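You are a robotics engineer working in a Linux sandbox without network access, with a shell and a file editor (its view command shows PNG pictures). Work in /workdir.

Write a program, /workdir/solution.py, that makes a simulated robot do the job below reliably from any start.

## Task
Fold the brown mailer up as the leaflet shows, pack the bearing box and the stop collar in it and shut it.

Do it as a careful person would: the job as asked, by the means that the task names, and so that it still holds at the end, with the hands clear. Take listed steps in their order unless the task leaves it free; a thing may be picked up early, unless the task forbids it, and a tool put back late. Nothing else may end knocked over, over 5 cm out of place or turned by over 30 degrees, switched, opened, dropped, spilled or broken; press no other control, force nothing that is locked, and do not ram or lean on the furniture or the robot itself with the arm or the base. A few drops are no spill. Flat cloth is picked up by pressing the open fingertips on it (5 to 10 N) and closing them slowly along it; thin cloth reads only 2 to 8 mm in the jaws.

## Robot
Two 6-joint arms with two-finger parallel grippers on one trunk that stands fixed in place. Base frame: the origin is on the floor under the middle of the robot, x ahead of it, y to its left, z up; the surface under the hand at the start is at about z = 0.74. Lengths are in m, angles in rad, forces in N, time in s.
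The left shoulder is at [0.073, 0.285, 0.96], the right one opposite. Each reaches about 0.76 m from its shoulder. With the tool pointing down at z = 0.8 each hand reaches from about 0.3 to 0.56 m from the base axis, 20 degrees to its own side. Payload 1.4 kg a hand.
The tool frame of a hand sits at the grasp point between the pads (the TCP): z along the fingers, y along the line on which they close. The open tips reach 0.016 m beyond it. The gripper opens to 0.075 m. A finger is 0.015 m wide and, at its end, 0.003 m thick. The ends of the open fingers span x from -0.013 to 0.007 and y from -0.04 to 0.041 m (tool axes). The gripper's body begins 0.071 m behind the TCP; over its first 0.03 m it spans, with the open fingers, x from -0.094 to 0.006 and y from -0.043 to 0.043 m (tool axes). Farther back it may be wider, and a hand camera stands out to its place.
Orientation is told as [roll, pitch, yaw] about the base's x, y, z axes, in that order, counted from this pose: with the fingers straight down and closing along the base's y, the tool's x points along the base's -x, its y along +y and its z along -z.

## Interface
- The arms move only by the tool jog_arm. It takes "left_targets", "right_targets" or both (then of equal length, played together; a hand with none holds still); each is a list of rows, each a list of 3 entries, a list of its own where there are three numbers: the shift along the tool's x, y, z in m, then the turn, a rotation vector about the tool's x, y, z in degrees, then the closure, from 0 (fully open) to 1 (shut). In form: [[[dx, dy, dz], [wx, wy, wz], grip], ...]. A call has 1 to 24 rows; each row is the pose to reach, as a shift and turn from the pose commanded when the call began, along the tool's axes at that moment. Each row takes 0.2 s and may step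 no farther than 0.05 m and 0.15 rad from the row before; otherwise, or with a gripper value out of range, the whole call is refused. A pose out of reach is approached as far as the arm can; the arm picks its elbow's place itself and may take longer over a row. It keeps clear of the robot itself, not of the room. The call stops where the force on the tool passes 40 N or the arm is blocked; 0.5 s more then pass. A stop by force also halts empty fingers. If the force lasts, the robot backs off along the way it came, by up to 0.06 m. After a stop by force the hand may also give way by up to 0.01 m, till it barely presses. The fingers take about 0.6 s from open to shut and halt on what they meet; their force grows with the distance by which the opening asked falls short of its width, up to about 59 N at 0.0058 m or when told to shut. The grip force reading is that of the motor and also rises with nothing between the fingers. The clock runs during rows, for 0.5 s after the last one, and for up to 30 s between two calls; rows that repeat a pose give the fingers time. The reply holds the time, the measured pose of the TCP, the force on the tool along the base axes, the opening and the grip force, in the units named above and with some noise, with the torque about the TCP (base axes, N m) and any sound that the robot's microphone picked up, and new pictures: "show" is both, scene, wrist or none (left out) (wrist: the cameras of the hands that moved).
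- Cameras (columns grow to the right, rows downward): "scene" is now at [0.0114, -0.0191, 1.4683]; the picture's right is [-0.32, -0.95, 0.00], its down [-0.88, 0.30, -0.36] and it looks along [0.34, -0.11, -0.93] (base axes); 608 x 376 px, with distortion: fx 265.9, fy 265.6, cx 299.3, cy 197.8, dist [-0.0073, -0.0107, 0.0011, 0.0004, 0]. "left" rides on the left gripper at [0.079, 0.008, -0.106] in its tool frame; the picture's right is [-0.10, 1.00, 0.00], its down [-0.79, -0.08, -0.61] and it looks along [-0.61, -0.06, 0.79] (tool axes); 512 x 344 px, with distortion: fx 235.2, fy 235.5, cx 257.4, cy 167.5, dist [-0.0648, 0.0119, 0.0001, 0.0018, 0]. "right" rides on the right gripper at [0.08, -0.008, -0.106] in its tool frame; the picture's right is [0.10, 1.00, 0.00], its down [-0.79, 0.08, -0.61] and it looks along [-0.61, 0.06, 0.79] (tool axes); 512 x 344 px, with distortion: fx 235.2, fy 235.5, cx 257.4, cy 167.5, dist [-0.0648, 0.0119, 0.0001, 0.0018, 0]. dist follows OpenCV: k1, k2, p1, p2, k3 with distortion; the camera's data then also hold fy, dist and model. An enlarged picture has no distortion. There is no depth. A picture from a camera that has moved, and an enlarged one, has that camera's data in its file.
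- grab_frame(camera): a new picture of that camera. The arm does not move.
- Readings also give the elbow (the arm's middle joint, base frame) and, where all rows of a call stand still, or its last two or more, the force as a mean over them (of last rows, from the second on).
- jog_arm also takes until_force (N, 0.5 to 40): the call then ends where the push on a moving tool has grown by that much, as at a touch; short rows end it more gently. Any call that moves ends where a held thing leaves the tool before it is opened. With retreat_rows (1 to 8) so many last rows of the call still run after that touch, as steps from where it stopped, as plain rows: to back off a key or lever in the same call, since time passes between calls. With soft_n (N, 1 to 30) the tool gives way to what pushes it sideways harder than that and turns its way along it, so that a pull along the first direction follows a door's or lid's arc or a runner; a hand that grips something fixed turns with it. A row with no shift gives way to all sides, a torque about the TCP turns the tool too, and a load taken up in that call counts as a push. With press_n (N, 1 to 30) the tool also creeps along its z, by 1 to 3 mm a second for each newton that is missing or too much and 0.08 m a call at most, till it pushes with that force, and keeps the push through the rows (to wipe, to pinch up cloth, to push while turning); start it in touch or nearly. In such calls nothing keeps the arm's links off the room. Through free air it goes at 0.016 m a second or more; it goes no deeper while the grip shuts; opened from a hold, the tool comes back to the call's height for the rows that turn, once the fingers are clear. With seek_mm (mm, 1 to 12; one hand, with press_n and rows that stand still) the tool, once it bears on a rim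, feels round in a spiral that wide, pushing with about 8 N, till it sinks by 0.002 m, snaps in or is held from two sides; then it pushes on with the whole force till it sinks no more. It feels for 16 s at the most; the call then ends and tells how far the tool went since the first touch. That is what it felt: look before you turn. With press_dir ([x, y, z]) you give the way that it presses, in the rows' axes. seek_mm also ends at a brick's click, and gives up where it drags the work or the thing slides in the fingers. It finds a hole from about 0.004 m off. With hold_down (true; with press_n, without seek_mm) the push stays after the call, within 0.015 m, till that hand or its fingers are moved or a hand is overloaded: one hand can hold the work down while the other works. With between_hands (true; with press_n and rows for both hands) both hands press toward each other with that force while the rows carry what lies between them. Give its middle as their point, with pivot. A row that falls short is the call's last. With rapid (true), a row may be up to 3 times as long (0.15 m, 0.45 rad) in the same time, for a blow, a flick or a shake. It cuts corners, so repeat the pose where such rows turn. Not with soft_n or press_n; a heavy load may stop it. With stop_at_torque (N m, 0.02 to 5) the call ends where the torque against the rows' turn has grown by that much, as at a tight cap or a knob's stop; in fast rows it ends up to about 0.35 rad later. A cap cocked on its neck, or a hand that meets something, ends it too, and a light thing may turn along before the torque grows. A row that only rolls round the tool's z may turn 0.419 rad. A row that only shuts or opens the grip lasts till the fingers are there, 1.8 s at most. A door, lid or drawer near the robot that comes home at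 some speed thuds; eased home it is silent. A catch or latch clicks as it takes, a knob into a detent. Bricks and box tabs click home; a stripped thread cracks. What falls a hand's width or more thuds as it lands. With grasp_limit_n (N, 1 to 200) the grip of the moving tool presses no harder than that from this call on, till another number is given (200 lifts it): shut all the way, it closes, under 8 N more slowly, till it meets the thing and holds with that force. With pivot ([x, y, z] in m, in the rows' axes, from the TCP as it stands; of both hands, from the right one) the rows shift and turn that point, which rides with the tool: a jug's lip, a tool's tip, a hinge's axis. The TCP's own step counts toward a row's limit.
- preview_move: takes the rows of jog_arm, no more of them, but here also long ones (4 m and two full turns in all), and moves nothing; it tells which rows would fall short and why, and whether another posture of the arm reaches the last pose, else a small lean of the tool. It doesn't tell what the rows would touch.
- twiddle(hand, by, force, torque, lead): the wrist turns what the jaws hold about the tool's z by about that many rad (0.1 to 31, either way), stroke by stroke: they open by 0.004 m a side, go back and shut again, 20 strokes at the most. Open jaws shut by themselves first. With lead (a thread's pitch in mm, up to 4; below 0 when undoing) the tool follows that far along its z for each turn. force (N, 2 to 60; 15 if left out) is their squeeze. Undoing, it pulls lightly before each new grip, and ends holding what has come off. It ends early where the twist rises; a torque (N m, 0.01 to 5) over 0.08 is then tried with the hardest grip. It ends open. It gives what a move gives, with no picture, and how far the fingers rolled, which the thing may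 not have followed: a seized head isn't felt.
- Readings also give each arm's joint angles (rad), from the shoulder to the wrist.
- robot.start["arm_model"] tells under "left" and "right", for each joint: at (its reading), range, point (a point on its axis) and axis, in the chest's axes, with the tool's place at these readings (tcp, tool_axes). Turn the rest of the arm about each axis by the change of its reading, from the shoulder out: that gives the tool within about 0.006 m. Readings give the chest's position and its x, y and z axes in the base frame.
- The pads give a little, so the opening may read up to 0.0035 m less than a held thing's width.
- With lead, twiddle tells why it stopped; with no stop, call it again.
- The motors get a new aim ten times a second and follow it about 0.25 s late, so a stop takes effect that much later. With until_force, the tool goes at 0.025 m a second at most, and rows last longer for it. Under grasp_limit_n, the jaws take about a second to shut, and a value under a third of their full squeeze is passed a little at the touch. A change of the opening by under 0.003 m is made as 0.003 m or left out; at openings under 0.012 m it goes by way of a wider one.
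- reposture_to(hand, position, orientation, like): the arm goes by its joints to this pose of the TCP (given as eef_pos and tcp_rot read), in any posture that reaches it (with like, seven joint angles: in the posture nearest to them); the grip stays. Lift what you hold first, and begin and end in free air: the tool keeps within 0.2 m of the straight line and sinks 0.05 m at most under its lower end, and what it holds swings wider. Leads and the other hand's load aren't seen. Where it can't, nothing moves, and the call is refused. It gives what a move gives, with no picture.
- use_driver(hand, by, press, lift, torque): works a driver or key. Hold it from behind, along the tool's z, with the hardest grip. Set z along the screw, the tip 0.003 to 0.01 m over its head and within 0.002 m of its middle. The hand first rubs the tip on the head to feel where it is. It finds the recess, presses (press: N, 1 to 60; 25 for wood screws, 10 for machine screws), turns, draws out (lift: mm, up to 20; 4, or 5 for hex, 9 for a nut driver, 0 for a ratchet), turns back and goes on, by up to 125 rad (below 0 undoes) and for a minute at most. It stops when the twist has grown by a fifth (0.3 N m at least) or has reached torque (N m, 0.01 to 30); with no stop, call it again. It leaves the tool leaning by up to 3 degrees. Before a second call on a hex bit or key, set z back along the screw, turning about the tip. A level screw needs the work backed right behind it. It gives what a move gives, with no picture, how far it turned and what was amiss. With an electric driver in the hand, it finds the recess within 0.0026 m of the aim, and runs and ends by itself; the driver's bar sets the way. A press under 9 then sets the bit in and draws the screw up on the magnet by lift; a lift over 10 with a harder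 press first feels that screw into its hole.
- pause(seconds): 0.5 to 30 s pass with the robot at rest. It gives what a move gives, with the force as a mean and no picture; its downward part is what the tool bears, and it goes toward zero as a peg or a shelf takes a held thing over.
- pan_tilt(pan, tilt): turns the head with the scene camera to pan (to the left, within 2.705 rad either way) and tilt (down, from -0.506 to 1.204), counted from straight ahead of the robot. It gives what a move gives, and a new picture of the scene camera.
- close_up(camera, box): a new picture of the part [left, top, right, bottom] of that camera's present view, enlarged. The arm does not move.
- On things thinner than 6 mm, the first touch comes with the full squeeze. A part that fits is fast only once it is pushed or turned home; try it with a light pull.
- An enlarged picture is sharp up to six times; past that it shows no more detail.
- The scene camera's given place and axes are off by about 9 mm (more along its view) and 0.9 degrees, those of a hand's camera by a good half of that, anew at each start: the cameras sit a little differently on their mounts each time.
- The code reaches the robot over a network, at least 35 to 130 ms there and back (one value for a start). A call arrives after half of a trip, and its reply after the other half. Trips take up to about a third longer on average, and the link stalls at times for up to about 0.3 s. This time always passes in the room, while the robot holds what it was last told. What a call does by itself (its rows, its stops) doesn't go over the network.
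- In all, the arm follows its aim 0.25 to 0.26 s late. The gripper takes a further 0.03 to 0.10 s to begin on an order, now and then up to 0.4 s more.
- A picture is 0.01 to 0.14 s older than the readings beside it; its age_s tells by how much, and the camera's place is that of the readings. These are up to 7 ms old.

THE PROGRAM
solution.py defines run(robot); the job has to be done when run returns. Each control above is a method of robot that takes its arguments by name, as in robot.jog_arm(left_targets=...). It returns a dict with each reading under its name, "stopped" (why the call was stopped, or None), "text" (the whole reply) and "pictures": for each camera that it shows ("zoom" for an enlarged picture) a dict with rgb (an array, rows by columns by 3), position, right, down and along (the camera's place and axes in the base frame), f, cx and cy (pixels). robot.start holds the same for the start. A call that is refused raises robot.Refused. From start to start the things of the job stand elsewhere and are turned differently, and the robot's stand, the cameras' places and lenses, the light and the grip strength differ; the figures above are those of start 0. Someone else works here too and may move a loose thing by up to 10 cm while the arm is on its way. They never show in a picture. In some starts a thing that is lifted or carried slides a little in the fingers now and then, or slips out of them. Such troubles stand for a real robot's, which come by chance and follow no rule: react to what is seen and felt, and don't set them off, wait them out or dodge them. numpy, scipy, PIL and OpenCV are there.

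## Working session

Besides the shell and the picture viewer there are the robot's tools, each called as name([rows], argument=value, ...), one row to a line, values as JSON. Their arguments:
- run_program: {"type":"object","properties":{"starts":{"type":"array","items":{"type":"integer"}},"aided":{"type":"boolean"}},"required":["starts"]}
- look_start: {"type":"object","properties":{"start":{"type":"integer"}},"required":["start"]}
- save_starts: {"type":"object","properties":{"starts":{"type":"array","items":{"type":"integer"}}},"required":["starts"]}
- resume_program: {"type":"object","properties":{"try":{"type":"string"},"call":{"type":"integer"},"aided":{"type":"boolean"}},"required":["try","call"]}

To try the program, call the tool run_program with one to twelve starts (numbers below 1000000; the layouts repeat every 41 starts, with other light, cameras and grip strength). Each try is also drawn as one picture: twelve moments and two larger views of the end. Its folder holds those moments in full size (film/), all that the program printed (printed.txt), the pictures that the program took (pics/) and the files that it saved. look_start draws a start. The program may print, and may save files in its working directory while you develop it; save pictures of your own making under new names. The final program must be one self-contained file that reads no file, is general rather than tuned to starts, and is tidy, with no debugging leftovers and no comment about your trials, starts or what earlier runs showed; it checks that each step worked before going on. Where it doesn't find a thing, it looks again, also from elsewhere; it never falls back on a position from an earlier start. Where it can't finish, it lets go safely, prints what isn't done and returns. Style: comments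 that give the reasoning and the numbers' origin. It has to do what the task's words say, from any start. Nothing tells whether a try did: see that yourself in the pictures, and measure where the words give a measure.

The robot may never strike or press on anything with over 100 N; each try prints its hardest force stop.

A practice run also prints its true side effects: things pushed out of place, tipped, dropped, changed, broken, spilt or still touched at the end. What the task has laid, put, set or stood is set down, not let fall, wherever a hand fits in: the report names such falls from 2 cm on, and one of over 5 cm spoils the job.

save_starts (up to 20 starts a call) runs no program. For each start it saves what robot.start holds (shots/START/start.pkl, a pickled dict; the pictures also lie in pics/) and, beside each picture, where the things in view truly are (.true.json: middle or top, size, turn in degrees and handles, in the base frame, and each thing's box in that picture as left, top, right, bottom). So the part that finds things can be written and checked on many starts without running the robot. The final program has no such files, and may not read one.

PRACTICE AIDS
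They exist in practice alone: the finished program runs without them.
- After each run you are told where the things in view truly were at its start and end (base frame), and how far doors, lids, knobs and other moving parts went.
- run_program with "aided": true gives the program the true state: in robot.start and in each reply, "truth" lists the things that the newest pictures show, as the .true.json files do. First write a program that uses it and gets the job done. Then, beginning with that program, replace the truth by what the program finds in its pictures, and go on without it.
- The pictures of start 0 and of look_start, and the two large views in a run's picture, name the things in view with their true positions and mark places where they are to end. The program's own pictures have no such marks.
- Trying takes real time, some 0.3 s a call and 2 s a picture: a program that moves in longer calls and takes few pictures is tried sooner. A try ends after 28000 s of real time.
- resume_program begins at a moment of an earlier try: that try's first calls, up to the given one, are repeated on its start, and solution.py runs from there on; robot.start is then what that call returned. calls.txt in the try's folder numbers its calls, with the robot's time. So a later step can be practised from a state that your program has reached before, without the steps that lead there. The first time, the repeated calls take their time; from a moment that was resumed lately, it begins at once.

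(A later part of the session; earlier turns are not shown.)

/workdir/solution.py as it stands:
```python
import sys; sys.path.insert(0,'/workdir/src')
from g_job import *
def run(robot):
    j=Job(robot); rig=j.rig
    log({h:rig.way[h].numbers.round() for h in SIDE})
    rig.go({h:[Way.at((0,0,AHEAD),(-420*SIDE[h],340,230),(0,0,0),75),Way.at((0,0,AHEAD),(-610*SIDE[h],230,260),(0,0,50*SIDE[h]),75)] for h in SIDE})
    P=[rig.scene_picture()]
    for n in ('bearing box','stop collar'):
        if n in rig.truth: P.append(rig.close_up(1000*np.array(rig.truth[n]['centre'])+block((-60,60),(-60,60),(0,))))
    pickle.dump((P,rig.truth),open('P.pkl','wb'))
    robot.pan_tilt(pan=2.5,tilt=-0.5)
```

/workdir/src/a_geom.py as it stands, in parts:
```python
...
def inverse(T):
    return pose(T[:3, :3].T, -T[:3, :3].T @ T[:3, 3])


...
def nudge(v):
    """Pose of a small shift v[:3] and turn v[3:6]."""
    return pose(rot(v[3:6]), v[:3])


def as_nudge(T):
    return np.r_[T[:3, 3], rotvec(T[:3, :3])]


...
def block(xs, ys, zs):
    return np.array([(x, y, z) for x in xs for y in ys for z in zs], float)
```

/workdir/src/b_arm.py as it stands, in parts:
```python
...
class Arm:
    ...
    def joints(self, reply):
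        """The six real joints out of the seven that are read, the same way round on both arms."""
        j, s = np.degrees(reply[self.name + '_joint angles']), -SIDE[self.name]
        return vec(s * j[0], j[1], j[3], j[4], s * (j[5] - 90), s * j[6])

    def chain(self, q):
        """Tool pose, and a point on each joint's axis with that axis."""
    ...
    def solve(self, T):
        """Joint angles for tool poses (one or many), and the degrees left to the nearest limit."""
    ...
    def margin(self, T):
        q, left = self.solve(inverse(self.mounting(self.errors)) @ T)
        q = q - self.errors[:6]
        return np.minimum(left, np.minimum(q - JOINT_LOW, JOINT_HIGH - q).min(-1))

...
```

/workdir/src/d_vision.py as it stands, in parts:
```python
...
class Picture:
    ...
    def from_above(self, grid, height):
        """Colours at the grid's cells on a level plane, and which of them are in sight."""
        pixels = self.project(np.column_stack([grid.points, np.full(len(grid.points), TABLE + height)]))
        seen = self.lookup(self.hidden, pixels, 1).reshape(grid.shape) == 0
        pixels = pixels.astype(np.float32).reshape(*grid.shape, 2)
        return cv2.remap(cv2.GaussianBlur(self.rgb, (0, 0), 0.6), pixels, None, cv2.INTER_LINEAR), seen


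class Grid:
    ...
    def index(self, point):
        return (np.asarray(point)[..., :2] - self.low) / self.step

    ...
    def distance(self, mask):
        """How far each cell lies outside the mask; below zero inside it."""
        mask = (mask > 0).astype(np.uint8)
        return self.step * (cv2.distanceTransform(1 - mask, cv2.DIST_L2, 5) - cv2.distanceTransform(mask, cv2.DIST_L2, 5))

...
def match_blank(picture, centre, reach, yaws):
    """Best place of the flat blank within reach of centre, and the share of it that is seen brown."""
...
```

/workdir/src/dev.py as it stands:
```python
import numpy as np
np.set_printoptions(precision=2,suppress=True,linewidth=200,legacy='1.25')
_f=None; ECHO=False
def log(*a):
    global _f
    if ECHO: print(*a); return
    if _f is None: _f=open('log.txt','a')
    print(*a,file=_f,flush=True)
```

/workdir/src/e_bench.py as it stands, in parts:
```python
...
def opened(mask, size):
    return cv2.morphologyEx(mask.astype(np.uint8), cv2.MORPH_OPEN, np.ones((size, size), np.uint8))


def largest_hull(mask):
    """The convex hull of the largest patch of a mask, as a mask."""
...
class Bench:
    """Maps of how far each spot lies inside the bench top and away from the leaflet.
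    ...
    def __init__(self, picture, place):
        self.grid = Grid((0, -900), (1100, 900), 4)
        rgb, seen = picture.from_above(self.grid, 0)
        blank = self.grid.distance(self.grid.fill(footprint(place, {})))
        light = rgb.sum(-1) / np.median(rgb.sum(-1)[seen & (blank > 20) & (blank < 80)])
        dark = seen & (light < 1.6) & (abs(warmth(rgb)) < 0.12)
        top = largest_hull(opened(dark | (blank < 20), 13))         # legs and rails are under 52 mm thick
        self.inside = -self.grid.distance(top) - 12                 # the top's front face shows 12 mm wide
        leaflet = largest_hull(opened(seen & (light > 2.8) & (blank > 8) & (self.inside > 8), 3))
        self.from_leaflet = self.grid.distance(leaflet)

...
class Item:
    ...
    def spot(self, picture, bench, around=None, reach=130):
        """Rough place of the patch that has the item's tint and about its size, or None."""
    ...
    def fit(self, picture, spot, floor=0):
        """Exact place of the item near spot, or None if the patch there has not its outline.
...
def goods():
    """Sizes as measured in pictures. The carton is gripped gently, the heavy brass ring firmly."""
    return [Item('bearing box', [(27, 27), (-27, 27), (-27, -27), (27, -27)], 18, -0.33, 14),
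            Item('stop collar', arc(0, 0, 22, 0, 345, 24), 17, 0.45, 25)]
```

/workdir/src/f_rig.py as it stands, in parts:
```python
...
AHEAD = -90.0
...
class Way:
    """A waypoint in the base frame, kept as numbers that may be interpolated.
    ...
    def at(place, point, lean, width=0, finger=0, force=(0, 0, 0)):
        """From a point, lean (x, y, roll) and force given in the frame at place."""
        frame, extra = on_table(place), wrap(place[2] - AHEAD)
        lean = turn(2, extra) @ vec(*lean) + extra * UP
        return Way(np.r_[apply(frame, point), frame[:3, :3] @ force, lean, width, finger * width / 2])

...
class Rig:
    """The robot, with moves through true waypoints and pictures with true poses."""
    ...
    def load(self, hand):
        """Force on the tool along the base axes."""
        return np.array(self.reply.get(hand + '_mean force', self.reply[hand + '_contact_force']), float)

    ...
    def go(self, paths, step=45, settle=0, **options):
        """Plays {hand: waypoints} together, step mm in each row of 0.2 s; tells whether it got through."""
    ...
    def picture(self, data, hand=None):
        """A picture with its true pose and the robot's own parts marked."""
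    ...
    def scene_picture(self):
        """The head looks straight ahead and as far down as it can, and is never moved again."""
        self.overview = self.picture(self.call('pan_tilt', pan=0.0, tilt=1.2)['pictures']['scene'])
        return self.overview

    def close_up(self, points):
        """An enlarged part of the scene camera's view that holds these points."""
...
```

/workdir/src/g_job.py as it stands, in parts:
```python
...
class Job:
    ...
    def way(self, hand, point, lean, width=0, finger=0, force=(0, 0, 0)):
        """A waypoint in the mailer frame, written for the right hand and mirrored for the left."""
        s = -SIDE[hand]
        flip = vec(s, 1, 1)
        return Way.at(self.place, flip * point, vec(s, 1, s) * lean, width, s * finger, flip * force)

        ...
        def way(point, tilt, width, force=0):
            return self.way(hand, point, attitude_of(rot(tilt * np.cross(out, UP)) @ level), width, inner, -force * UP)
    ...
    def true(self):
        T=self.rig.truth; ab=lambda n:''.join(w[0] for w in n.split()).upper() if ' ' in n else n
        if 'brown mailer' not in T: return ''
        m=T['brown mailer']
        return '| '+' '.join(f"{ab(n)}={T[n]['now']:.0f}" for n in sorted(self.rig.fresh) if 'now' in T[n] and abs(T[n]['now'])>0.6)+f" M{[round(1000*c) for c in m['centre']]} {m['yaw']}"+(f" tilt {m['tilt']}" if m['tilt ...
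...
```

run_program(starts=[3,5,14,16,12], aided=true)

```text
start 3: the program crashed; ended at 0 s after 0 calls; force stops 0; side effects: none; picture: runs/028_start3/film.png
truly, at the start (base frame, m): brown mailer middle [0.406, 0.012, 0.741], turned -102.0 degrees; bearing box middle [0.53, 0.283, 0.749], turned -60.0 degrees; brown mailer inside top [0.41, 0.011, 0.743], turned -102.0 degrees; stop collar middle [0.351, -0.25, 0.748], turned -42.0 degrees; brown mailer right front ear middle [0.298, -0.082, 0.741], turned to -0.0 degrees (shut 90.0, open 0.0); brown mailer left front ear middle [0.345, 0.143, 0.741], turned to -0.0 degrees (shut 90.0, open 0.0); brown mailer right wall top middle [0.373, -0.144, 0.741], turned to 0.0 degrees (shut 90.0, open 0.0); brown mailer right outer wall middle [0.38, -0.11, 0.741], turned to -0.0 degrees (shut 90.0, open 0.0); brown mailer front wall middle [0.32, 0.03, 0.741], turned to 0.0 degrees (shut 90.0, open 0.0); brown mailer right inner wall middle [0.366, -0.178, 0.741], turned to 0.0 degrees (shut 90.0, open 0.0); brown mailer left outer wall middle [0.432, 0.135, 0.741], turned to -0.0 degrees (shut 90.0, open 0.0); brown mailer left wall top middle [0.439, 0.169, 0.741], turned to 0.0 degrees (shut 90.0, open 0.0); brown mailer right back ear middle [0.467, -0.118, 0.741], turned to 0.0 degrees (shut 90.0, open 0.0); brown mailer left inner wall middle [0.446, 0.202, 0.741], turned to 0.0 degrees (shut 90.0, open 0.0); brown mailer left back ear middle [0.515, 0.107, 0.741], turned to 0.0 degrees (shut 90.0, open 0.0); brown mailer back wall middle [0.492, -0.006, 0.741], turned to -0.0 degrees (shut 90.0, open 0.0)
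truly, at the end (base frame, m): brown mailer middle [0.406, 0.012, 0.741], turned -102.0 degrees; bearing box middle [0.53, 0.283, 0.749], turned -60.0 degrees; brown mailer inside top [0.41, 0.011, 0.743], turned -102.0 degrees; stop collar middle [0.351, -0.25, 0.748], turned -42.0 degrees; brown mailer right front ear middle [0.298, -0.082, 0.741], turned to -0.0 degrees (shut 90.0, open 0.0); brown mailer left front ear middle [0.345, 0.143, 0.741], turned to -0.0 degrees (shut 90.0, open 0.0); brown mailer right wall top middle [0.373, -0.144, 0.741], turned to 0.0 degrees (shut 90.0, open 0.0); brown mailer right outer wall middle [0.38, -0.11, 0.741], turned to -0.0 degrees (shut 90.0, open 0.0); brown mailer front wall middle [0.32, 0.03, 0.741], turned to 0.0 degrees (shut 90.0, open 0.0); brown mailer right inner wall middle [0.366, -0.178, 0.741], turned to 0.0 degrees (shut 90.0, open 0.0); brown mailer left outer wall middle [0.432, 0.135, 0.741], turned to -0.0 degrees (shut 90.0, open 0.0); brown mailer left wall top middle [0.439, 0.169, 0.741], turned to 0.0 degrees (shut 90.0, open 0.0); brown mailer right back ear middle [0.467, -0.118, 0.741], turned to 0.0 degrees (shut 90.0, open 0.0); brown mailer left inner wall middle [0.446, 0.202, 0.741], turned to 0.0 degrees (shut 90.0, open 0.0); brown mailer left back ear middle [0.515, 0.107, 0.741], turned to 0.0 degrees (shut 90.0, open 0.0); brown mailer back wall middle [0.492, -0.006, 0.741], turned to -0.0 degrees (shut 90.0, open 0.0)
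truly, parts that move: brown mailer right front ear turns from 90 (shut) to 0 (open) degrees: -0 at the start, -0 to -0 on the way, -0 at the end; brown mailer left front ear turns from 90 (shut) to 0 (open) degrees: -0 at the start, -0 to -0 on the way, -0 at the end; brown mailer right wall top turns from 90 (shut) to 0 (open) degrees: 0 at the start, 0 to 0 on the way, 0 at the end; brown mailer right outer wall turns from 90 (shut) to 0 (open) degrees: -0 at the start, -0 to -0 on the way, -0 at the end; brown mailer front wall turns from 90 (shut) to 0 (open) degrees: 0 at the start, 0 to 0 on the way, 0 at the end; brown mailer right inner wall turns from 90 (shut) to 0 (open) degrees: 0 at the start, 0 to 0 on the way, 0 at the end; brown mailer left outer wall turns from 90 (shut) to 0 (open) degrees: -0 at the start, -0 to -0 on the way, -0 at the end; brown mailer left wall top turns from 90 (shut) to 0 (open) degrees: 0 at the start, 0 to 0 on the way, 0 at the end
Traceback (most recent call last):
  File "solution.py", line 6, in run
    rig.go({h:[Way.at((0,0,AHEAD),(-420*SIDE[h],340,230),(0,0,0),75),Way.at((0,0,AHEAD),(-610*SIDE[h],230,260),(0,0,50*SIDE[h]),75)] for h in SIDE})
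    ~~~~~~^^^^^^^^^^^^^^^^^^^^^^^^^^^^^^^^^^^^^^^^^^^^^^^^^^^^^^^^^^^^^^^^^^^^^^^^^^^^^^^^^^^^^^^^^^^^^^^^^^^^^^^^^^^^^^^^^^^^^^^^^^^^^^^^^^^^^^^^^^
  File "/workdir/src/f_rig.py", line 122, in go
    return self.play(rows + rows[-1:] * settle, **options)
           ~~~~~~~~~^^^^^^^^^^^^^^^^^^^^^^^^^^^^^^^^^^^^^^
  File "/workdir/src/f_rig.py", line 134, in play
    self.check(rows)  #DEV
    ~~~~~~~~~~^^^^^^
  File "/workdir/src/f_rig.py", line 200, in check
    if m<-4: raise Failed('reach')
             ^^^^^^^^^^^^^^^^^^^^^
a_geom.Failed: reach

start 5: the program crashed; ended at 0 s after 0 calls; force stops 0; side effects: none; picture: runs/028_start5/film.png
truly, at the start (base frame, m): brown mailer middle [0.248, 0.018, 0.741], turned -114.0 degrees; bearing box middle [0.2, 0.354, 0.749], turned -53.0 degrees; brown mailer inside top [0.252, 0.016, 0.743], turned -114.0 degrees; stop collar middle [0.353, -0.4, 0.748], turned 164.0 degrees; brown mailer left outer wall middle [0.3, 0.132, 0.741], turned to -0.0 degrees (shut 90.0, open 0.0); brown mailer left wall top middle [0.314, 0.164, 0.741], turned to 0.0 degrees (shut 90.0, open 0.0); brown mailer left back ear middle [0.374, 0.087, 0.741], turned to 0.0 degrees (shut 90.0, open 0.0); brown mailer left inner wall middle [0.328, 0.195, 0.741], turned to 0.0 degrees (shut 90.0, open 0.0); brown mailer left front ear middle [0.217, 0.159, 0.741], turned to -0.0 degrees (shut 90.0, open 0.0); brown mailer back wall middle [0.328, -0.019, 0.741], turned to -0.0 degrees (shut 90.0, open 0.0); brown mailer left lid wing middle [0.451, 0.041, 0.741], turned to 0.0 degrees (shut 90.0, open 0.0); brown mailer front wall middle [0.168, 0.054, 0.741], turned to 0.0 degrees (shut 90.0, open 0.0); brown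 mailer lid middle [0.407, -0.054, 0.741], turned to -0.0 degrees (shut 90.0, open 0.0); brown mailer right back ear middle [0.279, -0.123, 0.741], turned to 0.0 degrees (shut 90.0, open 0.0); brown mailer right outer wall middle [0.196, -0.096, 0.741], turned to -0.0 degrees (shut 90.0, open 0.0); brown mailer tuck flap middle [0.482, -0.089, 0.741], turned to -0.0 degrees (shut 90.0, open 0.0)
truly, at the end (base frame, m): brown mailer middle [0.248, 0.018, 0.741], turned -114.0 degrees; bearing box middle [0.2, 0.354, 0.749], turned -53.0 degrees; brown mailer inside top [0.252, 0.016, 0.743], turned -114.0 degrees; stop collar middle [0.353, -0.4, 0.748], turned 164.0 degrees; brown mailer left outer wall middle [0.3, 0.132, 0.741], turned to -0.0 degrees (shut 90.0, open 0.0); brown mailer left wall top middle [0.314, 0.164, 0.741], turned to 0.0 degrees (shut 90.0, open 0.0); brown mailer left back ear middle [0.374, 0.087, 0.741], turned to 0.0 degrees (shut 90.0, open 0.0); brown mailer left inner wall middle [0.328, 0.195, 0.741], turned to 0.0 degrees (shut 90.0, open 0.0); brown mailer left front ear middle [0.217, 0.159, 0.741], turned to -0.0 degrees (shut 90.0, open 0.0); brown mailer back wall middle [0.328, -0.019, 0.741], turned to -0.0 degrees (shut 90.0, open 0.0); brown mailer left lid wing middle [0.451, 0.041, 0.741], turned to 0.0 degrees (shut 90.0, open 0.0); brown mailer front wall middle [0.168, 0.054, 0.741], turned to 0.0 degrees (shut 90.0, open 0.0); brown mailer lid middle [0.407, -0.054, 0.741], turned to -0.0 degrees (shut 90.0, open 0.0); brown mailer right back ear middle [0.279, -0.123, 0.741], turned to 0.0 degrees (shut 90.0, open 0.0); brown mailer right outer wall middle [0.196, -0.096, 0.741], turned to -0.0 degrees (shut 90.0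, open 0.0); brown mailer tuck flap middle [0.482, -0.089, 0.741], turned to -0.0 degrees (shut 90.0, open 0.0)
truly, parts that move: brown mailer left outer wall turns from 90 (shut) to 0 (open) degrees: -0 at the start, -0 to -0 on the way, -0 at the end; brown mailer left wall top turns from 90 (shut) to 0 (open) degrees: 0 at the start, 0 to 0 on the way, 0 at the end; brown mailer left back ear turns from 90 (shut) to 0 (open) degrees: 0 at the start, 0 to 0 on the way, 0 at the end; brown mailer left inner wall turns from 90 (shut) to 0 (open) degrees: 0 at the start, 0 to 0 on the way, 0 at the end; brown mailer left front ear turns from 90 (shut) to 0 (open) degrees: -0 at the start, -0 to -0 on the way, -0 at the end; brown mailer back wall turns from 90 (shut) to 0 (open) degrees: -0 at the start, -0 to -0 on the way, -0 at the end; brown mailer left lid wing turns from 90 (shut) to 0 (open) degrees: 0 at the start, 0 to 0 on the way, 0 at the end; brown mailer front wall turns from 90 (shut) to 0 (open) degrees: 0 at the start, 0 to 0 on the way, 0 at the end
Traceback (most recent call last):
  File "solution.py", line 6, in run
    rig.go({h:[Way.at((0,0,AHEAD),(-420*SIDE[h],340,230),(0,0,0),75),Way.at((0,0,AHEAD),(-610*SIDE[h],230,260),(0,0,50*SIDE[h]),75)] for h in SIDE})
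    ~~~~~~^^^^^^^^^^^^^^^^^^^^^^^^^^^^^^^^^^^^^^^^^^^^^^^^^^^^^^^^^^^^^^^^^^^^^^^^^^^^^^^^^^^^^^^^^^^^^^^^^^^^^^^^^^^^^^^^^^^^^^^^^^^^^^^^^^^^^^^^^^
  File "/workdir/src/f_rig.py", line 122, in go
    return self.play(rows + rows[-1:] * settle, **options)
           ~~~~~~~~~^^^^^^^^^^^^^^^^^^^^^^^^^^^^^^^^^^^^^^
  File "/workdir/src/f_rig.py", line 134, in play
    self.check(rows)  #DEV
    ~~~~~~~~~~^^^^^^
  File "/workdir/src/f_rig.py", line 200, in check
    if m<-4: raise Failed('reach')
             ^^^^^^^^^^^^^^^^^^^^^
a_geom.Failed: reach

start 14: the program crashed; ended at 0 s after 0 calls; force stops 0; side effects: none; picture: runs/028_start14/film.png
truly, at the start (base frame, m): brown mailer middle [0.541, -0.015, 0.741], turned 137.0 degrees; bearing box middle [0.402, 0.22, 0.749], turned -139.0 degrees; brown mailer inside top [0.539, -0.018, 0.743], turned 137.0 degrees; stop collar middle [0.383, -0.338, 0.748], turned 79.0 degrees; brown mailer tuck flap middle [0.366, -0.203, 0.741], turned to -0.0 degrees (shut 90.0, open 0.0); brown mailer right inner wall middle [0.399, 0.117, 0.741], turned to 0.0 degrees (shut 90.0, open 0.0); brown mailer right wall top middle [0.424, 0.094, 0.741], turned to 0.0 degrees (shut 90.0, open 0.0); brown mailer left lid wing middle [0.499, -0.215, 0.741], turned to 0.0 degrees (shut 90.0, open 0.0)
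truly, at the end (base frame, m): brown mailer middle [0.541, -0.015, 0.741], turned 137.0 degrees; bearing box middle [0.402, 0.22, 0.749], turned -139.0 degrees; brown mailer inside top [0.539, -0.018, 0.743], turned 137.0 degrees; stop collar middle [0.383, -0.338, 0.748], turned 79.0 degrees; brown mailer tuck flap middle [0.366, -0.203, 0.741], turned to -0.0 degrees (shut 90.0, open 0.0); brown mailer right inner wall middle [0.399, 0.117, 0.741], turned to 0.0 degrees (shut 90.0, open 0.0); brown mailer right wall top middle [0.424, 0.094, 0.741], turned to 0.0 degrees (shut 90.0, open 0.0); brown mailer left lid wing middle [0.499, -0.215, 0.741], turned to 0.0 degrees (shut 90.0, open 0.0)
truly, parts that move: brown mailer tuck flap turns from 90 (shut) to 0 (open) degrees: -0 at the start, -0 to -0 on the way, -0 at the end; brown mailer right inner wall turns from 90 (shut) to 0 (open) degrees: 0 at the start, 0 to 0 on the way, 0 at the end; brown mailer right wall top turns from 90 (shut) to 0 (open) degrees: 0 at the start, 0 to 0 on the way, 0 at the end; brown mailer left lid wing turns from 90 (shut) to 0 (open) degrees: 0 at the start, 0 to 0 on the way, 0 at the end
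Traceback (most recent call last):
  File "solution.py", line 6, in run
    rig.go({h:[Way.at((0,0,AHEAD),(-420*SIDE[h],340,230),(0,0,0),75),Way.at((0,0,AHEAD),(-610*SIDE[h],230,260),(0,0,50*SIDE[h]),75)] for h in SIDE})
    ~~~~~~^^^^^^^^^^^^^^^^^^^^^^^^^^^^^^^^^^^^^^^^^^^^^^^^^^^^^^^^^^^^^^^^^^^^^^^^^^^^^^^^^^^^^^^^^^^^^^^^^^^^^^^^^^^^^^^^^^^^^^^^^^^^^^^^^^^^^^^^^^
  File "/workdir/src/f_rig.py", line 122, in go
    return self.play(rows + rows[-1:] * settle, **options)
           ~~~~~~~~~^^^^^^^^^^^^^^^^^^^^^^^^^^^^^^^^^^^^^^
  File "/workdir/src/f_rig.py", line 134, in play
    self.check(rows)  #DEV
    ~~~~~~~~~~^^^^^^
  File "/workdir/src/f_rig.py", line 200, in check
    if m<-4: raise Failed('reach')
             ^^^^^^^^^^^^^^^^^^^^^
a_geom.Failed: reach

start 16: the program crashed; ended at 0 s after 0 calls; force stops 0; side effects: none; picture: runs/028_start16/film.png
truly, at the start (base frame, m): brown mailer middle [0.481, 0.015, 0.741], turned -65.0 degrees; bearing box middle [0.53, 0.336, 0.749], turned 149.0 degrees; brown mailer inside top [0.484, 0.016, 0.743], turned -65.0 degrees; stop collar middle [0.475, -0.233, 0.748], turned 179.0 degrees; brown mailer left inner wall middle [0.398, 0.19, 0.741], turned to 0.0 degrees (shut 90.0, open 0.0)
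truly, at the end (base frame, m): brown mailer middle [0.481, 0.015, 0.741], turned -65.0 degrees; bearing box middle [0.53, 0.336, 0.749], turned 149.0 degrees; brown mailer inside top [0.484, 0.016, 0.743], turned -65.0 degrees; stop collar middle [0.475, -0.233, 0.748], turned 179.0 degrees; brown mailer left inner wall middle [0.398, 0.19, 0.741], turned to 0.0 degrees (shut 90.0, open 0.0)
truly, parts that move: brown mailer left inner wall turns from 90 (shut) to 0 (open) degrees: 0 at the start, 0 to 0 on the way, 0 at the end
Traceback (most recent call last):
  File "solution.py", line 6, in run
    rig.go({h:[Way.at((0,0,AHEAD),(-420*SIDE[h],340,230),(0,0,0),75),Way.at((0,0,AHEAD),(-610*SIDE[h],230,260),(0,0,50*SIDE[h]),75)] for h in SIDE})
    ~~~~~~^^^^^^^^^^^^^^^^^^^^^^^^^^^^^^^^^^^^^^^^^^^^^^^^^^^^^^^^^^^^^^^^^^^^^^^^^^^^^^^^^^^^^^^^^^^^^^^^^^^^^^^^^^^^^^^^^^^^^^^^^^^^^^^^^^^^^^^^^^
  File "/workdir/src/f_rig.py", line 122, in go
    return self.play(rows + rows[-1:] * settle, **options)
           ~~~~~~~~~^^^^^^^^^^^^^^^^^^^^^^^^^^^^^^^^^^^^^^
  File "/workdir/src/f_rig.py", line 134, in play
    self.check(rows)  #DEV
    ~~~~~~~~~~^^^^^^
  File "/workdir/src/f_rig.py", line 200, in check
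    if m<-4: raise Failed('reach')
             ^^^^^^^^^^^^^^^^^^^^^
a_geom.Failed: reach

start 12: the program crashed; ended at 0 s after 0 calls; force stops 0; side effects: none; picture: runs/028_start12/film.png
truly, at the start (base frame, m): brown mailer middle [0.314, -0.164, 0.741], turned -148.0 degrees; bearing box middle [0.252, 0.066, 0.749], turned 45.0 degrees; brown mailer inside top [0.316, -0.167, 0.743], turned -148.0 degrees; stop collar middle [0.25, -0.473, 0.748], turned -12.0 degrees; brown mailer right lid wing middle [0.318, -0.368, 0.741], turned to 0.0 degrees (shut 90.0, open 0.0); brown mailer front wall middle [0.267, -0.09, 0.741], turned to 0.0 degrees (shut 90.0, open 0.0); brown mailer left front ear middle [0.364, -0.029, 0.741], turned to -0.0 degrees (shut 90.0, open 0.0); brown mailer right back ear middle [0.263, -0.299, 0.741], turned to 0.0 degrees (shut 90.0, open 0.0); brown mailer tuck flap middle [0.451, -0.381, 0.741], turned to -0.0 degrees (shut 90.0, open 0.0); brown mailer lid middle [0.407, -0.311, 0.741], turned to -0.0 degrees (shut 90.0, open 0.0); brown mailer right front ear middle [0.17, -0.152, 0.741], turned to -0.0 degrees (shut 90.0, open 0.0); brown mailer left outer wall middle [0.419, -0.097, 0.741], turned to -0.0 degrees (shut 90.0, open 0.0); brown mailer left wall top middle [0.449, -0.078, 0.741], turned to 0.0 degrees (shut 90.0, open 0.0); brown mailer back wall middle [0.361, -0.239, 0.741], turned to -0.0 degrees (shut 90.0, open 0.0); brown mailer right outer wall middle [0.208, -0.231, 0.741], turned to -0.0 degrees (shut 90.0, open 0.0); brown mailer left inner wall middle [0.477, -0.06, 0.741], turned to 0.0 degrees (shut 90.0, open 0.0)
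truly, at the end (base frame, m): brown mailer middle [0.314, -0.164, 0.741], turned -148.0 degrees; bearing box middle [0.252, 0.066, 0.749], turned 45.0 degrees; brown mailer inside top [0.316, -0.167, 0.743], turned -148.0 degrees; stop collar middle [0.25, -0.473, 0.748], turned -12.0 degrees; brown mailer right lid wing middle [0.318, -0.368, 0.741], turned to 0.0 degrees (shut 90.0, open 0.0); brown mailer front wall middle [0.267, -0.09, 0.741], turned to 0.0 degrees (shut 90.0, open 0.0); brown mailer left front ear middle [0.364, -0.029, 0.741], turned to -0.0 degrees (shut 90.0, open 0.0); brown mailer right back ear middle [0.263, -0.299, 0.741], turned to 0.0 degrees (shut 90.0, open 0.0); brown mailer tuck flap middle [0.451, -0.381, 0.741], turned to -0.0 degrees (shut 90.0, open 0.0); brown mailer lid middle [0.407, -0.311, 0.741], turned to -0.0 degrees (shut 90.0, open 0.0); brown mailer right front ear middle [0.17, -0.152, 0.741], turned to -0.0 degrees (shut 90.0, open 0.0); brown mailer left outer wall middle [0.419, -0.097, 0.741], turned to -0.0 degrees (shut 90.0, open 0.0); brown mailer left wall top middle [0.449, -0.078, 0.741], turned to 0.0 degrees (shut 90.0, open 0.0); brown mailer back wall middle [0.361, -0.239, 0.741], turned to -0.0 degrees (shut 90.0, open 0.0); brown mailer right outer wall middle [0.208, -0.231, 0.741], turned to -0.0 degrees (shut 90.0, open 0.0); brown mailer left inner wall middle [0.477, -0.06, 0.741], turned to 0.0 degrees (shut 90.0, open 0.0)
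truly, parts that move: brown mailer right lid wing turns from 90 (shut) to 0 (open) degrees: 0 at the start, 0 to 0 on the way, 0 at the end; brown mailer front wall turns from 90 (shut) to 0 (open) degrees: 0 at the start, 0 to 0 on the way, 0 at the end; brown mailer left front ear turns from 90 (shut) to 0 (open) degrees: -0 at the start, -0 to -0 on the way, -0 at the end; brown mailer right back ear turns from 90 (shut) to 0 (open) degrees: 0 at the start, 0 to 0 on the way, 0 at the end; brown mailer tuck flap turns from 90 (shut) to 0 (open) degrees: -0 at the start, -0 to -0 on the way, -0 at the end; brown mailer lid turns from 90 (shut) to 0 (open) degrees: -0 at the start, -0 to -0 on the way, -0 at the end; brown mailer right front ear turns from 90 (shut) to 0 (open) degrees: -0 at the start, -0 to -0 on the way, -0 at the end; brown mailer left outer wall turns from 90 (shut) to 0 (open) degrees: -0 at the start, -0 to -0 on the way, -0 at the end
Traceback (most recent call last):
  File "solution.py", line 6, in run
    rig.go({h:[Way.at((0,0,AHEAD),(-420*SIDE[h],340,230),(0,0,0),75),Way.at((0,0,AHEAD),(-610*SIDE[h],230,260),(0,0,50*SIDE[h]),75)] for h in SIDE})
    ~~~~~~^^^^^^^^^^^^^^^^^^^^^^^^^^^^^^^^^^^^^^^^^^^^^^^^^^^^^^^^^^^^^^^^^^^^^^^^^^^^^^^^^^^^^^^^^^^^^^^^^^^^^^^^^^^^^^^^^^^^^^^^^^^^^^^^^^^^^^^^^^
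  File "/workdir/src/f_rig.py", line 122, in go
    return self.play(rows + rows[-1:] * settle, **options)
           ~~~~~~~~~^^^^^^^^^^^^^^^^^^^^^^^^^^^^^^^^^^^^^^
  File "/workdir/src/f_rig.py", line 134, in play
    self.check(rows)  #DEV
    ~~~~~~~~~~^^^^^^
  File "/workdir/src/f_rig.py", line 200, in check
    if m<-4: raise Failed('reach')
             ^^^^^^^^^^^^^^^^^^^^^
a_geom.Failed: reach
```

```bash
cd /workdir; cat > dry.py <<'E'
#!/usr/bin/env python3
"""dry.py [start]: runs solution.py on a kinematic fake robot (no pictures) to catch errors, REACH and NEAR."""
import sys,os,pickle,runpy; sys.path.insert(0,'/workdir/src'); os.makedirs('/tmp/dry',exist_ok=True)
import dev; dev.ECHO=True
from g_job import *
import g_job,f_rig
class Fake:
    Refused=Exception
    def __init__(s,start): s.start=start; s.r=dict(start); s.arms={h:Arm(h) for h in SIDE}; s.T={h:s.arms[h].chain(s.arms[h].joints(start))[0] for h in SIDE}
    def jog_arm(s,**k):
        r=dict(s.r,stopped=None,text='',truth=[])
        for h in SIDE:
            rows=k.get(h+'_targets')
            if not rows: continue
            assert len(rows)<=24; prev=np.eye(4)
            for sh,w,g in rows:
                N=nudge(np.r_[1000*np.array(sh),w]); d=as_nudge(inverse(prev)@N); assert np.linalg.norm(d[:3])<=50 and np.linalg.norm(d[3:])<=8.59,d; prev=N
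            s.T[h]=s.T[h]@N; q=s.arms[h].solve(s.T[h])[0]; k_=-SIDE[h]
            r[h+'_joint angles']=np.radians([k_*q[0],q[1],0,q[2],q[3],k_*q[4]+90,k_*q[5]]); r[h+'_grip_width']=.075*(1-g) if g<1 else getattr(s,'held',0)
            r[h+'_contact_force']=r[h+'_mean force']=[0,0,0]
        r['t']=s.r['t']+.2*len(rows or k.get('left_targets'))+.7; s.r=r; return r
    def pause(s,**k): return s.r
    def pan_tilt(s,**k): return s.r
st=pickle.load(open(f'/workdir/shots/{sys.argv[1] if len(sys.argv)>1 else 17}/start.pkl','rb')); fake=Fake(st)
old=Job.restore
def restore(robot,run,n):
    j=old(robot,run,n); robot.r=dict(j.rig.reply); robot.T=dict(j.rig.commanded); return j
Job.restore=staticmethod(restore)
for n in ('snap','peek','st','save','locate'): setattr(Job,n,lambda *a,**k:None)
Job.dry=True
os.chdir('/tmp/dry'); runpy.run_path('/workdir/solution.py')['run'](fake); print('dry ok, t=%.0f'%fake.r['t'])
E
chmod +x dry.py; python3 - <<'E'
import sys; sys.path.insert(0,'/workdir/src')
from g_job import *
a=Arm('right')
for p,l in (((420,340,230),(0,0,0)),((610,230,260),(0,0,-50)),((610,230,240),(-25,-15,-50)),((600,220,220),(-25,-15,-40)),((300,340,210),(0,0,0)),((420,340,210),(0,0,0)),((300,360,210),(0,-20,0))):
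    w=Way.at((0,0,AHEAD),p,l,75); print(p,l,a.solve(w.pose))
import pickle
for n in range(20):
    S=pickle.load(open(f'shots/{n}/start.pkl','rb'))
    class R: start=S
    r=Rig(R); print(n,*(np.r_[r.way[h].point,r.way[h].numbers[6:9],r.arms[h].margin(r.way[h].pose)].round().astype(int) for h in SIDE))
E
```

```text
(420, 340, 230) (0, 0, 0) (array([-20.32,  16.19,  84.67,  79.14,  -0.  , -20.32]), 8.860133305635259)
(610, 230, 260) (0, 0, -50) (array([-60.02,  30.54,  57.36,  92.1 ,  -0.  , -10.02]), -4.0983473470829495)
(610, 230, 240) (-25, -15, -50) (array([-60.33,  -1.25, 104.77,  47.33,  -0.63, -10.16]), 40.66740497771326)
(600, 220, 220) (-25, -15, -40) (array([-59.59,  -4.45, 112.55,  42.74,  -0.27, -19.52]), 45.25994438708716)
(300, 340, 210) (0, 0, 0) (array([ 0.  , 11.38, 95.23, 73.4 , -0.  ,  0.  ]), 14.604464504702747)
(420, 340, 210) (0, 0, 0) (array([-20.32,  16.14,  89.28,  74.58,  -0.  , -20.32]), 13.418882867410645)
(300, 360, 210) (0, -20, 0) (array([  0.  ,  -3.9 , 111.64,  52.26,  -0.  ,   0.  ]), 35.738443683260215)
0 [274  20 937   0  -1   0  14] [ 317 -234  937    0   -1    0   18]
1 [312 117 987  -1  -1   0   5] [ 313 -546  937   -1   -1    0   14]
2 [273  30 937   0  -1   0  15] [ 288 -266  937    0    0    0   18]
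3 [313 112 936   0  -1   0  16] [ 317 -107  937    0   -1    0   16]
4 [272  38 937   0  -1   0  15] [ 314 -238  976    0   -1    0   10]
5 [314 117 936   0  -1   0  16] [ 262 -462  989   -1   -1    0    7]
6 [284 436 935   0  -1   0  19] [ 294 -156 1010    0   -1    0    1]
7 [313 358 932   1  -1   0  19] [ 327 -446  936    0   -1    0   17]
8 [389 419 924   0  -1   0  16] [ 194 -523  986   -1   -1    0    8]
9 [254 473 972   1  -1   0  11] [ 355 -172  938    0   -1    0   16]
10 [274 -10 937   0  -1   0  11] [ 298 -329  937    0   -1    0   19]
11 [306 385 934   1  -1   0  19] [ 301 -253  994    0   -1    0    6]
12 [271  -6 940   0  -1   0  10] [ 310 -438  937    0   -1    0   18]
13 [314 114 970   0  -1   0   9] [ 256 -474  987   -1   -1    0    8]
14 [274 451 936   1  -1   0  19] [ 252 -476  994   -1   -2    0    6]
15 [274   3 937   0  -1   0  12] [ 318 -325  988    0   -1    1    7]
16 [315 544 937   1  -1   0  14] [ 270 -450  997   -1   -1    0    5]
17 [344 504 936   1  -1   0  14] [ 247 -477  986   -1   -1    0    8]
18 [326  72 937   0  -1   0  14] [ 294 -157  996    0   -1    0    5]
19 [290 166 963   0  -1   0  12] [ 336 -514  937   -1   -1    0   14]
```

```bash
cd /workdir; cat > solution.py <<'E'
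import sys; sys.path.insert(0,'/workdir/src')
from g_job import *
def run(robot):
    j=Job(robot); rig=j.rig
    rig.go({h:[Way.at((0,0,AHEAD),(-420*SIDE[h],340,215),(0,-10,0),75),Way.at((0,0,AHEAD),(-600*SIDE[h],240,220),(20*SIDE[h],-10,40*SIDE[h]),75)] for h in SIDE})
    if hasattr(j,'dry'): return
    P=[rig.scene_picture()]
    for n in ('bearing box','stop collar'):
        if n in rig.truth: P.append(rig.close_up(1000*np.array(rig.truth[n]['centre'])+block((-60,60),(-60,60),(0,))))
    pickle.dump((P,rig.truth),open('P.pkl','wb'))
    robot.pan_tilt(pan=2.5,tilt=-0.5)
E
for n in 3 5 14 16; do ./dry.py $n; done
```

```text
dry ok, t=3
dry ok, t=3
dry ok, t=2
dry ok, t=2
```

run_program(starts=[3,5,14,16], aided=true)

```text
start 3: the program ran to its end; ended at 7 s after 5 calls; force stops 0; side effects: none; picture: runs/029_start3/film.png
truly, at the start (base frame, m): brown mailer middle [0.406, 0.012, 0.741], turned -102.0 degrees; bearing box middle [0.53, 0.283, 0.749], turned -60.0 degrees; brown mailer inside top [0.41, 0.011, 0.743], turned -102.0 degrees; stop collar middle [0.351, -0.25, 0.748], turned -42.0 degrees; brown mailer right front ear middle [0.298, -0.082, 0.741], turned to -0.0 degrees (shut 90.0, open 0.0); brown mailer left front ear middle [0.345, 0.143, 0.741], turned to -0.0 degrees (shut 90.0, open 0.0); brown mailer right wall top middle [0.373, -0.144, 0.741], turned to 0.0 degrees (shut 90.0, open 0.0); brown mailer right outer wall middle [0.38, -0.11, 0.741], turned to -0.0 degrees (shut 90.0, open 0.0); brown mailer front wall middle [0.32, 0.03, 0.741], turned to 0.0 degrees (shut 90.0, open 0.0); brown mailer right inner wall middle [0.366, -0.178, 0.741], turned to 0.0 degrees (shut 90.0, open 0.0); brown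 mailer left outer wall middle [0.432, 0.135, 0.741], turned to -0.0 degrees (shut 90.0, open 0.0); brown mailer left wall top middle [0.439, 0.169, 0.741], turned to 0.0 degrees (shut 90.0, open 0.0); brown mailer right back ear middle [0.467, -0.118, 0.741], turned to 0.0 degrees (shut 90.0, open 0.0); brown mailer left inner wall middle [0.446, 0.202, 0.741], turned to 0.0 degrees (shut 90.0, open 0.0); brown mailer left back ear middle [0.515, 0.107, 0.741], turned to 0.0 degrees (shut 90.0, open 0.0); brown mailer back wall middle [0.492, -0.006, 0.741], turned to -0.0 degrees (shut 90.0, open 0.0)
truly, at the end (base frame, m): brown mailer middle [0.406, 0.012, 0.741], turned -102.0 degrees; bearing box middle [0.53, 0.283, 0.749], turned -60.0 degrees; brown mailer inside top [0.41, 0.011, 0.743], turned -102.0 degrees; stop collar middle [0.351, -0.25, 0.748], turned -42.0 degrees
truly, parts that move: brown mailer right front ear turns from 90 (shut) to 0 (open) degrees: -0 at the start, -0 to -0 on the way, -0 at the end; brown mailer left front ear turns from 90 (shut) to 0 (open) degrees: -0 at the start, -0 to -0 on the way, -0 at the end; brown mailer right wall top turns from 90 (shut) to 0 (open) degrees: 0 at the start, 0 to 0 on the way, 0 at the end; brown mailer right outer wall turns from 90 (shut) to 0 (open) degrees: -0 at the start, -0 to -0 on the way, -0 at the end; brown mailer front wall turns from 90 (shut) to 0 (open) degrees: 0 at the start, 0 to 0 on the way, 0 at the end; brown mailer right inner wall turns from 90 (shut) to 0 (open) degrees: 0 at the start, 0 to 0 on the way, 0 at the end; brown mailer left outer wall turns from 90 (shut) to 0 (open) degrees: -0 at the start, -0 to -0 on the way, -0 at the end; brown mailer left wall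 top turns from 90 (shut) to 0 (open) degrees: 0 at the start, 0 to 0 on the way, 0 at the end

start 5: the program ran to its end; ended at 8 s after 5 calls; force stops 0; side effects: none; picture: runs/029_start5/film.png
truly, at the start (base frame, m): brown mailer middle [0.248, 0.018, 0.741], turned -114.0 degrees; bearing box middle [0.2, 0.354, 0.749], turned -53.0 degrees; brown mailer inside top [0.252, 0.016, 0.743], turned -114.0 degrees; stop collar middle [0.353, -0.4, 0.748], turned 164.0 degrees; brown mailer left outer wall middle [0.3, 0.132, 0.741], turned to -0.0 degrees (shut 90.0, open 0.0); brown mailer left wall top middle [0.314, 0.164, 0.741], turned to 0.0 degrees (shut 90.0, open 0.0); brown mailer left back ear middle [0.374, 0.087, 0.741], turned to 0.0 degrees (shut 90.0, open 0.0); brown mailer left inner wall middle [0.328, 0.195, 0.741], turned to 0.0 degrees (shut 90.0, open 0.0); brown mailer left front ear middle [0.217, 0.159, 0.741], turned to -0.0 degrees (shut 90.0, open 0.0); brown mailer back wall middle [0.328, -0.019, 0.741], turned to -0.0 degrees (shut 90.0, open 0.0); brown mailer left lid wing middle [0.451, 0.041, 0.741], turned to 0.0 degrees (shut 90.0, open 0.0); brown mailer front wall middle [0.168, 0.054, 0.741], turned to 0.0 degrees (shut 90.0, open 0.0); brown mailer lid middle [0.407, -0.054, 0.741], turned to -0.0 degrees (shut 90.0, open 0.0); brown mailer right back ear middle [0.279, -0.123, 0.741], turned to 0.0 degrees (shut 90.0, open 0.0); brown mailer right outer wall middle [0.196, -0.096, 0.741], turned to -0.0 degrees (shut 90.0, open 0.0); brown mailer tuck flap middle [0.482, -0.089, 0.741], turned to -0.0 degrees (shut 90.0, open 0.0)
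truly, at the end (base frame, m): brown mailer middle [0.248, 0.018, 0.741], turned -114.0 degrees; brown mailer inside top [0.252, 0.016, 0.743], turned -114.0 degrees; stop collar middle [0.353, -0.4, 0.748], turned 164.0 degrees
truly, parts that move: brown mailer left outer wall turns from 90 (shut) to 0 (open) degrees: -0 at the start, -0 to -0 on the way, -0 at the end; brown mailer left wall top turns from 90 (shut) to 0 (open) degrees: 0 at the start, 0 to 0 on the way, 0 at the end; brown mailer left back ear turns from 90 (shut) to 0 (open) degrees: 0 at the start, 0 to 0 on the way, 0 at the end; brown mailer left inner wall turns from 90 (shut) to 0 (open) degrees: 0 at the start, 0 to 0 on the way, 0 at the end; brown mailer left front ear turns from 90 (shut) to 0 (open) degrees: -0 at the start, -0 to -0 on the way, -0 at the end; brown mailer back wall turns from 90 (shut) to 0 (open) degrees: -0 at the start, -0 to -0 on the way, -0 at the end; brown mailer left lid wing turns from 90 (shut) to 0 (open) degrees: 0 at the start, 0 to 0 on the way, 0 at the end; brown mailer front wall turns from 90 (shut) to 0 (open) degrees: 0 at the start, 0 to 0 on the way, 0 at the end

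start 14: the program ran to its end; ended at 7 s after 5 calls; force stops 0; side effects: none; picture: runs/029_start14/film.png
truly, at the start (base frame, m): brown mailer middle [0.541, -0.015, 0.741], turned 137.0 degrees; bearing box middle [0.402, 0.22, 0.749], turned -139.0 degrees; brown mailer inside top [0.539, -0.018, 0.743], turned 137.0 degrees; stop collar middle [0.383, -0.338, 0.748], turned 79.0 degrees; brown mailer tuck flap middle [0.366, -0.203, 0.741], turned to -0.0 degrees (shut 90.0, open 0.0); brown mailer right inner wall middle [0.399, 0.117, 0.741], turned to 0.0 degrees (shut 90.0, open 0.0); brown mailer right wall top middle [0.424, 0.094, 0.741], turned to 0.0 degrees (shut 90.0, open 0.0); brown mailer left lid wing middle [0.499, -0.215, 0.741], turned to 0.0 degrees (shut 90.0, open 0.0)
truly, at the end (base frame, m): brown mailer middle [0.541, -0.015, 0.741], turned 137.0 degrees; bearing box middle [0.402, 0.22, 0.749], turned -139.0 degrees; brown mailer inside top [0.539, -0.018, 0.743], turned 137.0 degrees; stop collar middle [0.383, -0.338, 0.748], turned 79.0 degrees
truly, parts that move: brown mailer tuck flap turns from 90 (shut) to 0 (open) degrees: -0 at the start, -0 to -0 on the way, -0 at the end; brown mailer right inner wall turns from 90 (shut) to 0 (open) degrees: 0 at the start, 0 to 0 on the way, 0 at the end; brown mailer right wall top turns from 90 (shut) to 0 (open) degrees: 0 at the start, 0 to 0 on the way, 0 at the end; brown mailer left lid wing turns from 90 (shut) to 0 (open) degrees: 0 at the start, 0 to 0 on the way, 0 at the end

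start 16: the program ran to its end; ended at 7 s after 5 calls; force stops 0; side effects: none; picture: runs/029_start16/film.png
truly, at the start (base frame, m): brown mailer middle [0.481, 0.015, 0.741], turned -65.0 degrees; bearing box middle [0.53, 0.336, 0.749], turned 149.0 degrees; brown mailer inside top [0.484, 0.016, 0.743], turned -65.0 degrees; stop collar middle [0.475, -0.233, 0.748], turned 179.0 degrees; brown mailer left inner wall middle [0.398, 0.19, 0.741], turned to 0.0 degrees (shut 90.0, open 0.0)
truly, at the end (base frame, m): brown mailer middle [0.481, 0.015, 0.741], turned -65.0 degrees; bearing box middle [0.53, 0.336, 0.749], turned 149.0 degrees; stop collar middle [0.475, -0.233, 0.748], turned 179.0 degrees
truly, parts that move: brown mailer left inner wall turns from 90 (shut) to 0 (open) degrees: 0 at the start, 0 to 0 on the way, 0 at the end
```

```bash
cd /workdir; python3 - <<'E'
s=open('src/e_bench.py').read()
a=s.index("        dark = seen"); b=s.index("        self.inside =")
s=s[:a]+'''        slope = np.hypot(*np.gradient(np.log(cv2.GaussianBlur(light, (0, 0), 1) + 0.05)))
        even = seen & (light < 1.7) & (slope < 0.045)       # floor in shadow is dark too, but beyond a step
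        top = largest_hull(opened(even | (blank < 20), 13))         # legs and rails are under 52 mm thick
'''+s[b:]
s=s.replace("-self.grid.distance(top) - 12                 # the top's front face shows 12 mm wide","-self.grid.distance(top)")
s=s.replace("return self.step * (cv2","return self.step * (cv2")
open('src/e_bench.py','w').write(s)
s=open('src/d_vision.py').read()
s=s.replace("        return self.step * (cv2.distanceTransform(1 - mask, cv2.DIST_L2, 5) - cv2.distanceTransform(mask, cv2.DIST_L2, 5))","        outside, inside = (np.minimum(cv2.distanceTransform(m, cv2.DIST_L2, 5), 1000) for m in (1 - mask, mask))\n        return self.step * (outside - inside)")
open('src/d_vision.py','w').write(s)
E
cat > t_item.py <<'E'
import sys,pickle,json,time; sys.path.insert(0,'/workdir/src')
from f_rig import *
import dev; dev.ECHO=True
class Rb: pass
ims=[]; I=goods()
for n in (3,5,14,16,-7,-8,-11,-17):
    if n>0: P,T=pickle.load(open(f'runs/029_start{n}/P.pkl','rb')); p=P[0]
    else: r=Rb(); r.start=pickle.load(open(f'shots/{-n}/start.pkl','rb')); p=Rig(r).picture(r.start['pictures']['scene']); P=[p]; T={t['name']:t for t in json.load(open(f'shots/{-n}/pics/000_scene.true.json'))['things']}
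    pl,sh=match_blank(p,vec(400,-50),300,np.arange(-180,180,4)); b=Bench(p,pl); print(n,pl,sh)
    for it,q in zip(I,P[1:]):
        s=it.spot(p,b); t=T[it.name]; print(s,t['centre'],t['yaw']%90); it.fit(q,s if s is not None else 1000*vec(*t['centre']))
    rgb,seen=p.from_above(b.grid,0); im=(255*(np.clip(rgb,0,255)*(.4+.6*seen[...,None])/255)**.55).astype(np.uint8); im[abs(b.inside)<=4]=(0,255,0); im[abs(b.from_leaflet)<=4]=(255,0,0); ims.append(im[::-1,::-1,::-1][20:,40:-40])
cv2.imwrite('v/m.png',np.vstack([np.hstack(ims[i:i+4]) for i in range(0,len(ims),4)]))
E
time python3 t_item.py
```

```text
3 [ 428.    6. -104.] 0.9824572930354797
[581.14 292.69] [0.53, 0.283, 0.749] 30.0
  item bearing box [567.  283.2  28.7] miss 4.8 36
[ 366.37 -261.14] [0.351, -0.25, 0.748] 48.0
  item stop collar [ 365.7 -269.8    1. ] miss 0.5 36
5 [ 256.   22. -116.] 0.7446052631578948
None [0.2, 0.354, 0.749] 37.0
[ 356.38 -406.98] [0.353, -0.4, 0.748] 74.0
  item stop collar [ 354.6 -413.9   -3.9] miss 0.4 36
14 [552. -26. 136.] 1.1091280295047419
[425.64 203.17] [0.402, 0.22, 0.749] 41.0
  item bearing box [413.7 209.   40.3] miss 1.1 36
[ 388.91 -337.74] [0.383, -0.338, 0.748] 79.0
  item stop collar [ 387.  -344.1  -16.9] miss 1.4 36
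16 [464.  18. -64.] 1.0704587397838123
[511.95 326.53] [0.53, 0.336, 0.749] 59.0
  item bearing box [516.  333.6  58.4] miss 1.9 36
[ 454.19 -214.79] [0.475, -0.233, 0.748] 89.0
  item stop collar [ 453.5 -221.4   10. ] miss 1.7 36
-7 [ 324. -182. -108.] 0.9752664123141692
-8 [ 388. -194.  -68.] 1.0682959048877148
-11 [ 364. -130. -116.] 1.0366447368421052
-17 [ 428.  -54. -104.] 1.01892247043364
real	0m4.025s
user	0m5.806s
sys	0m0.182s
```

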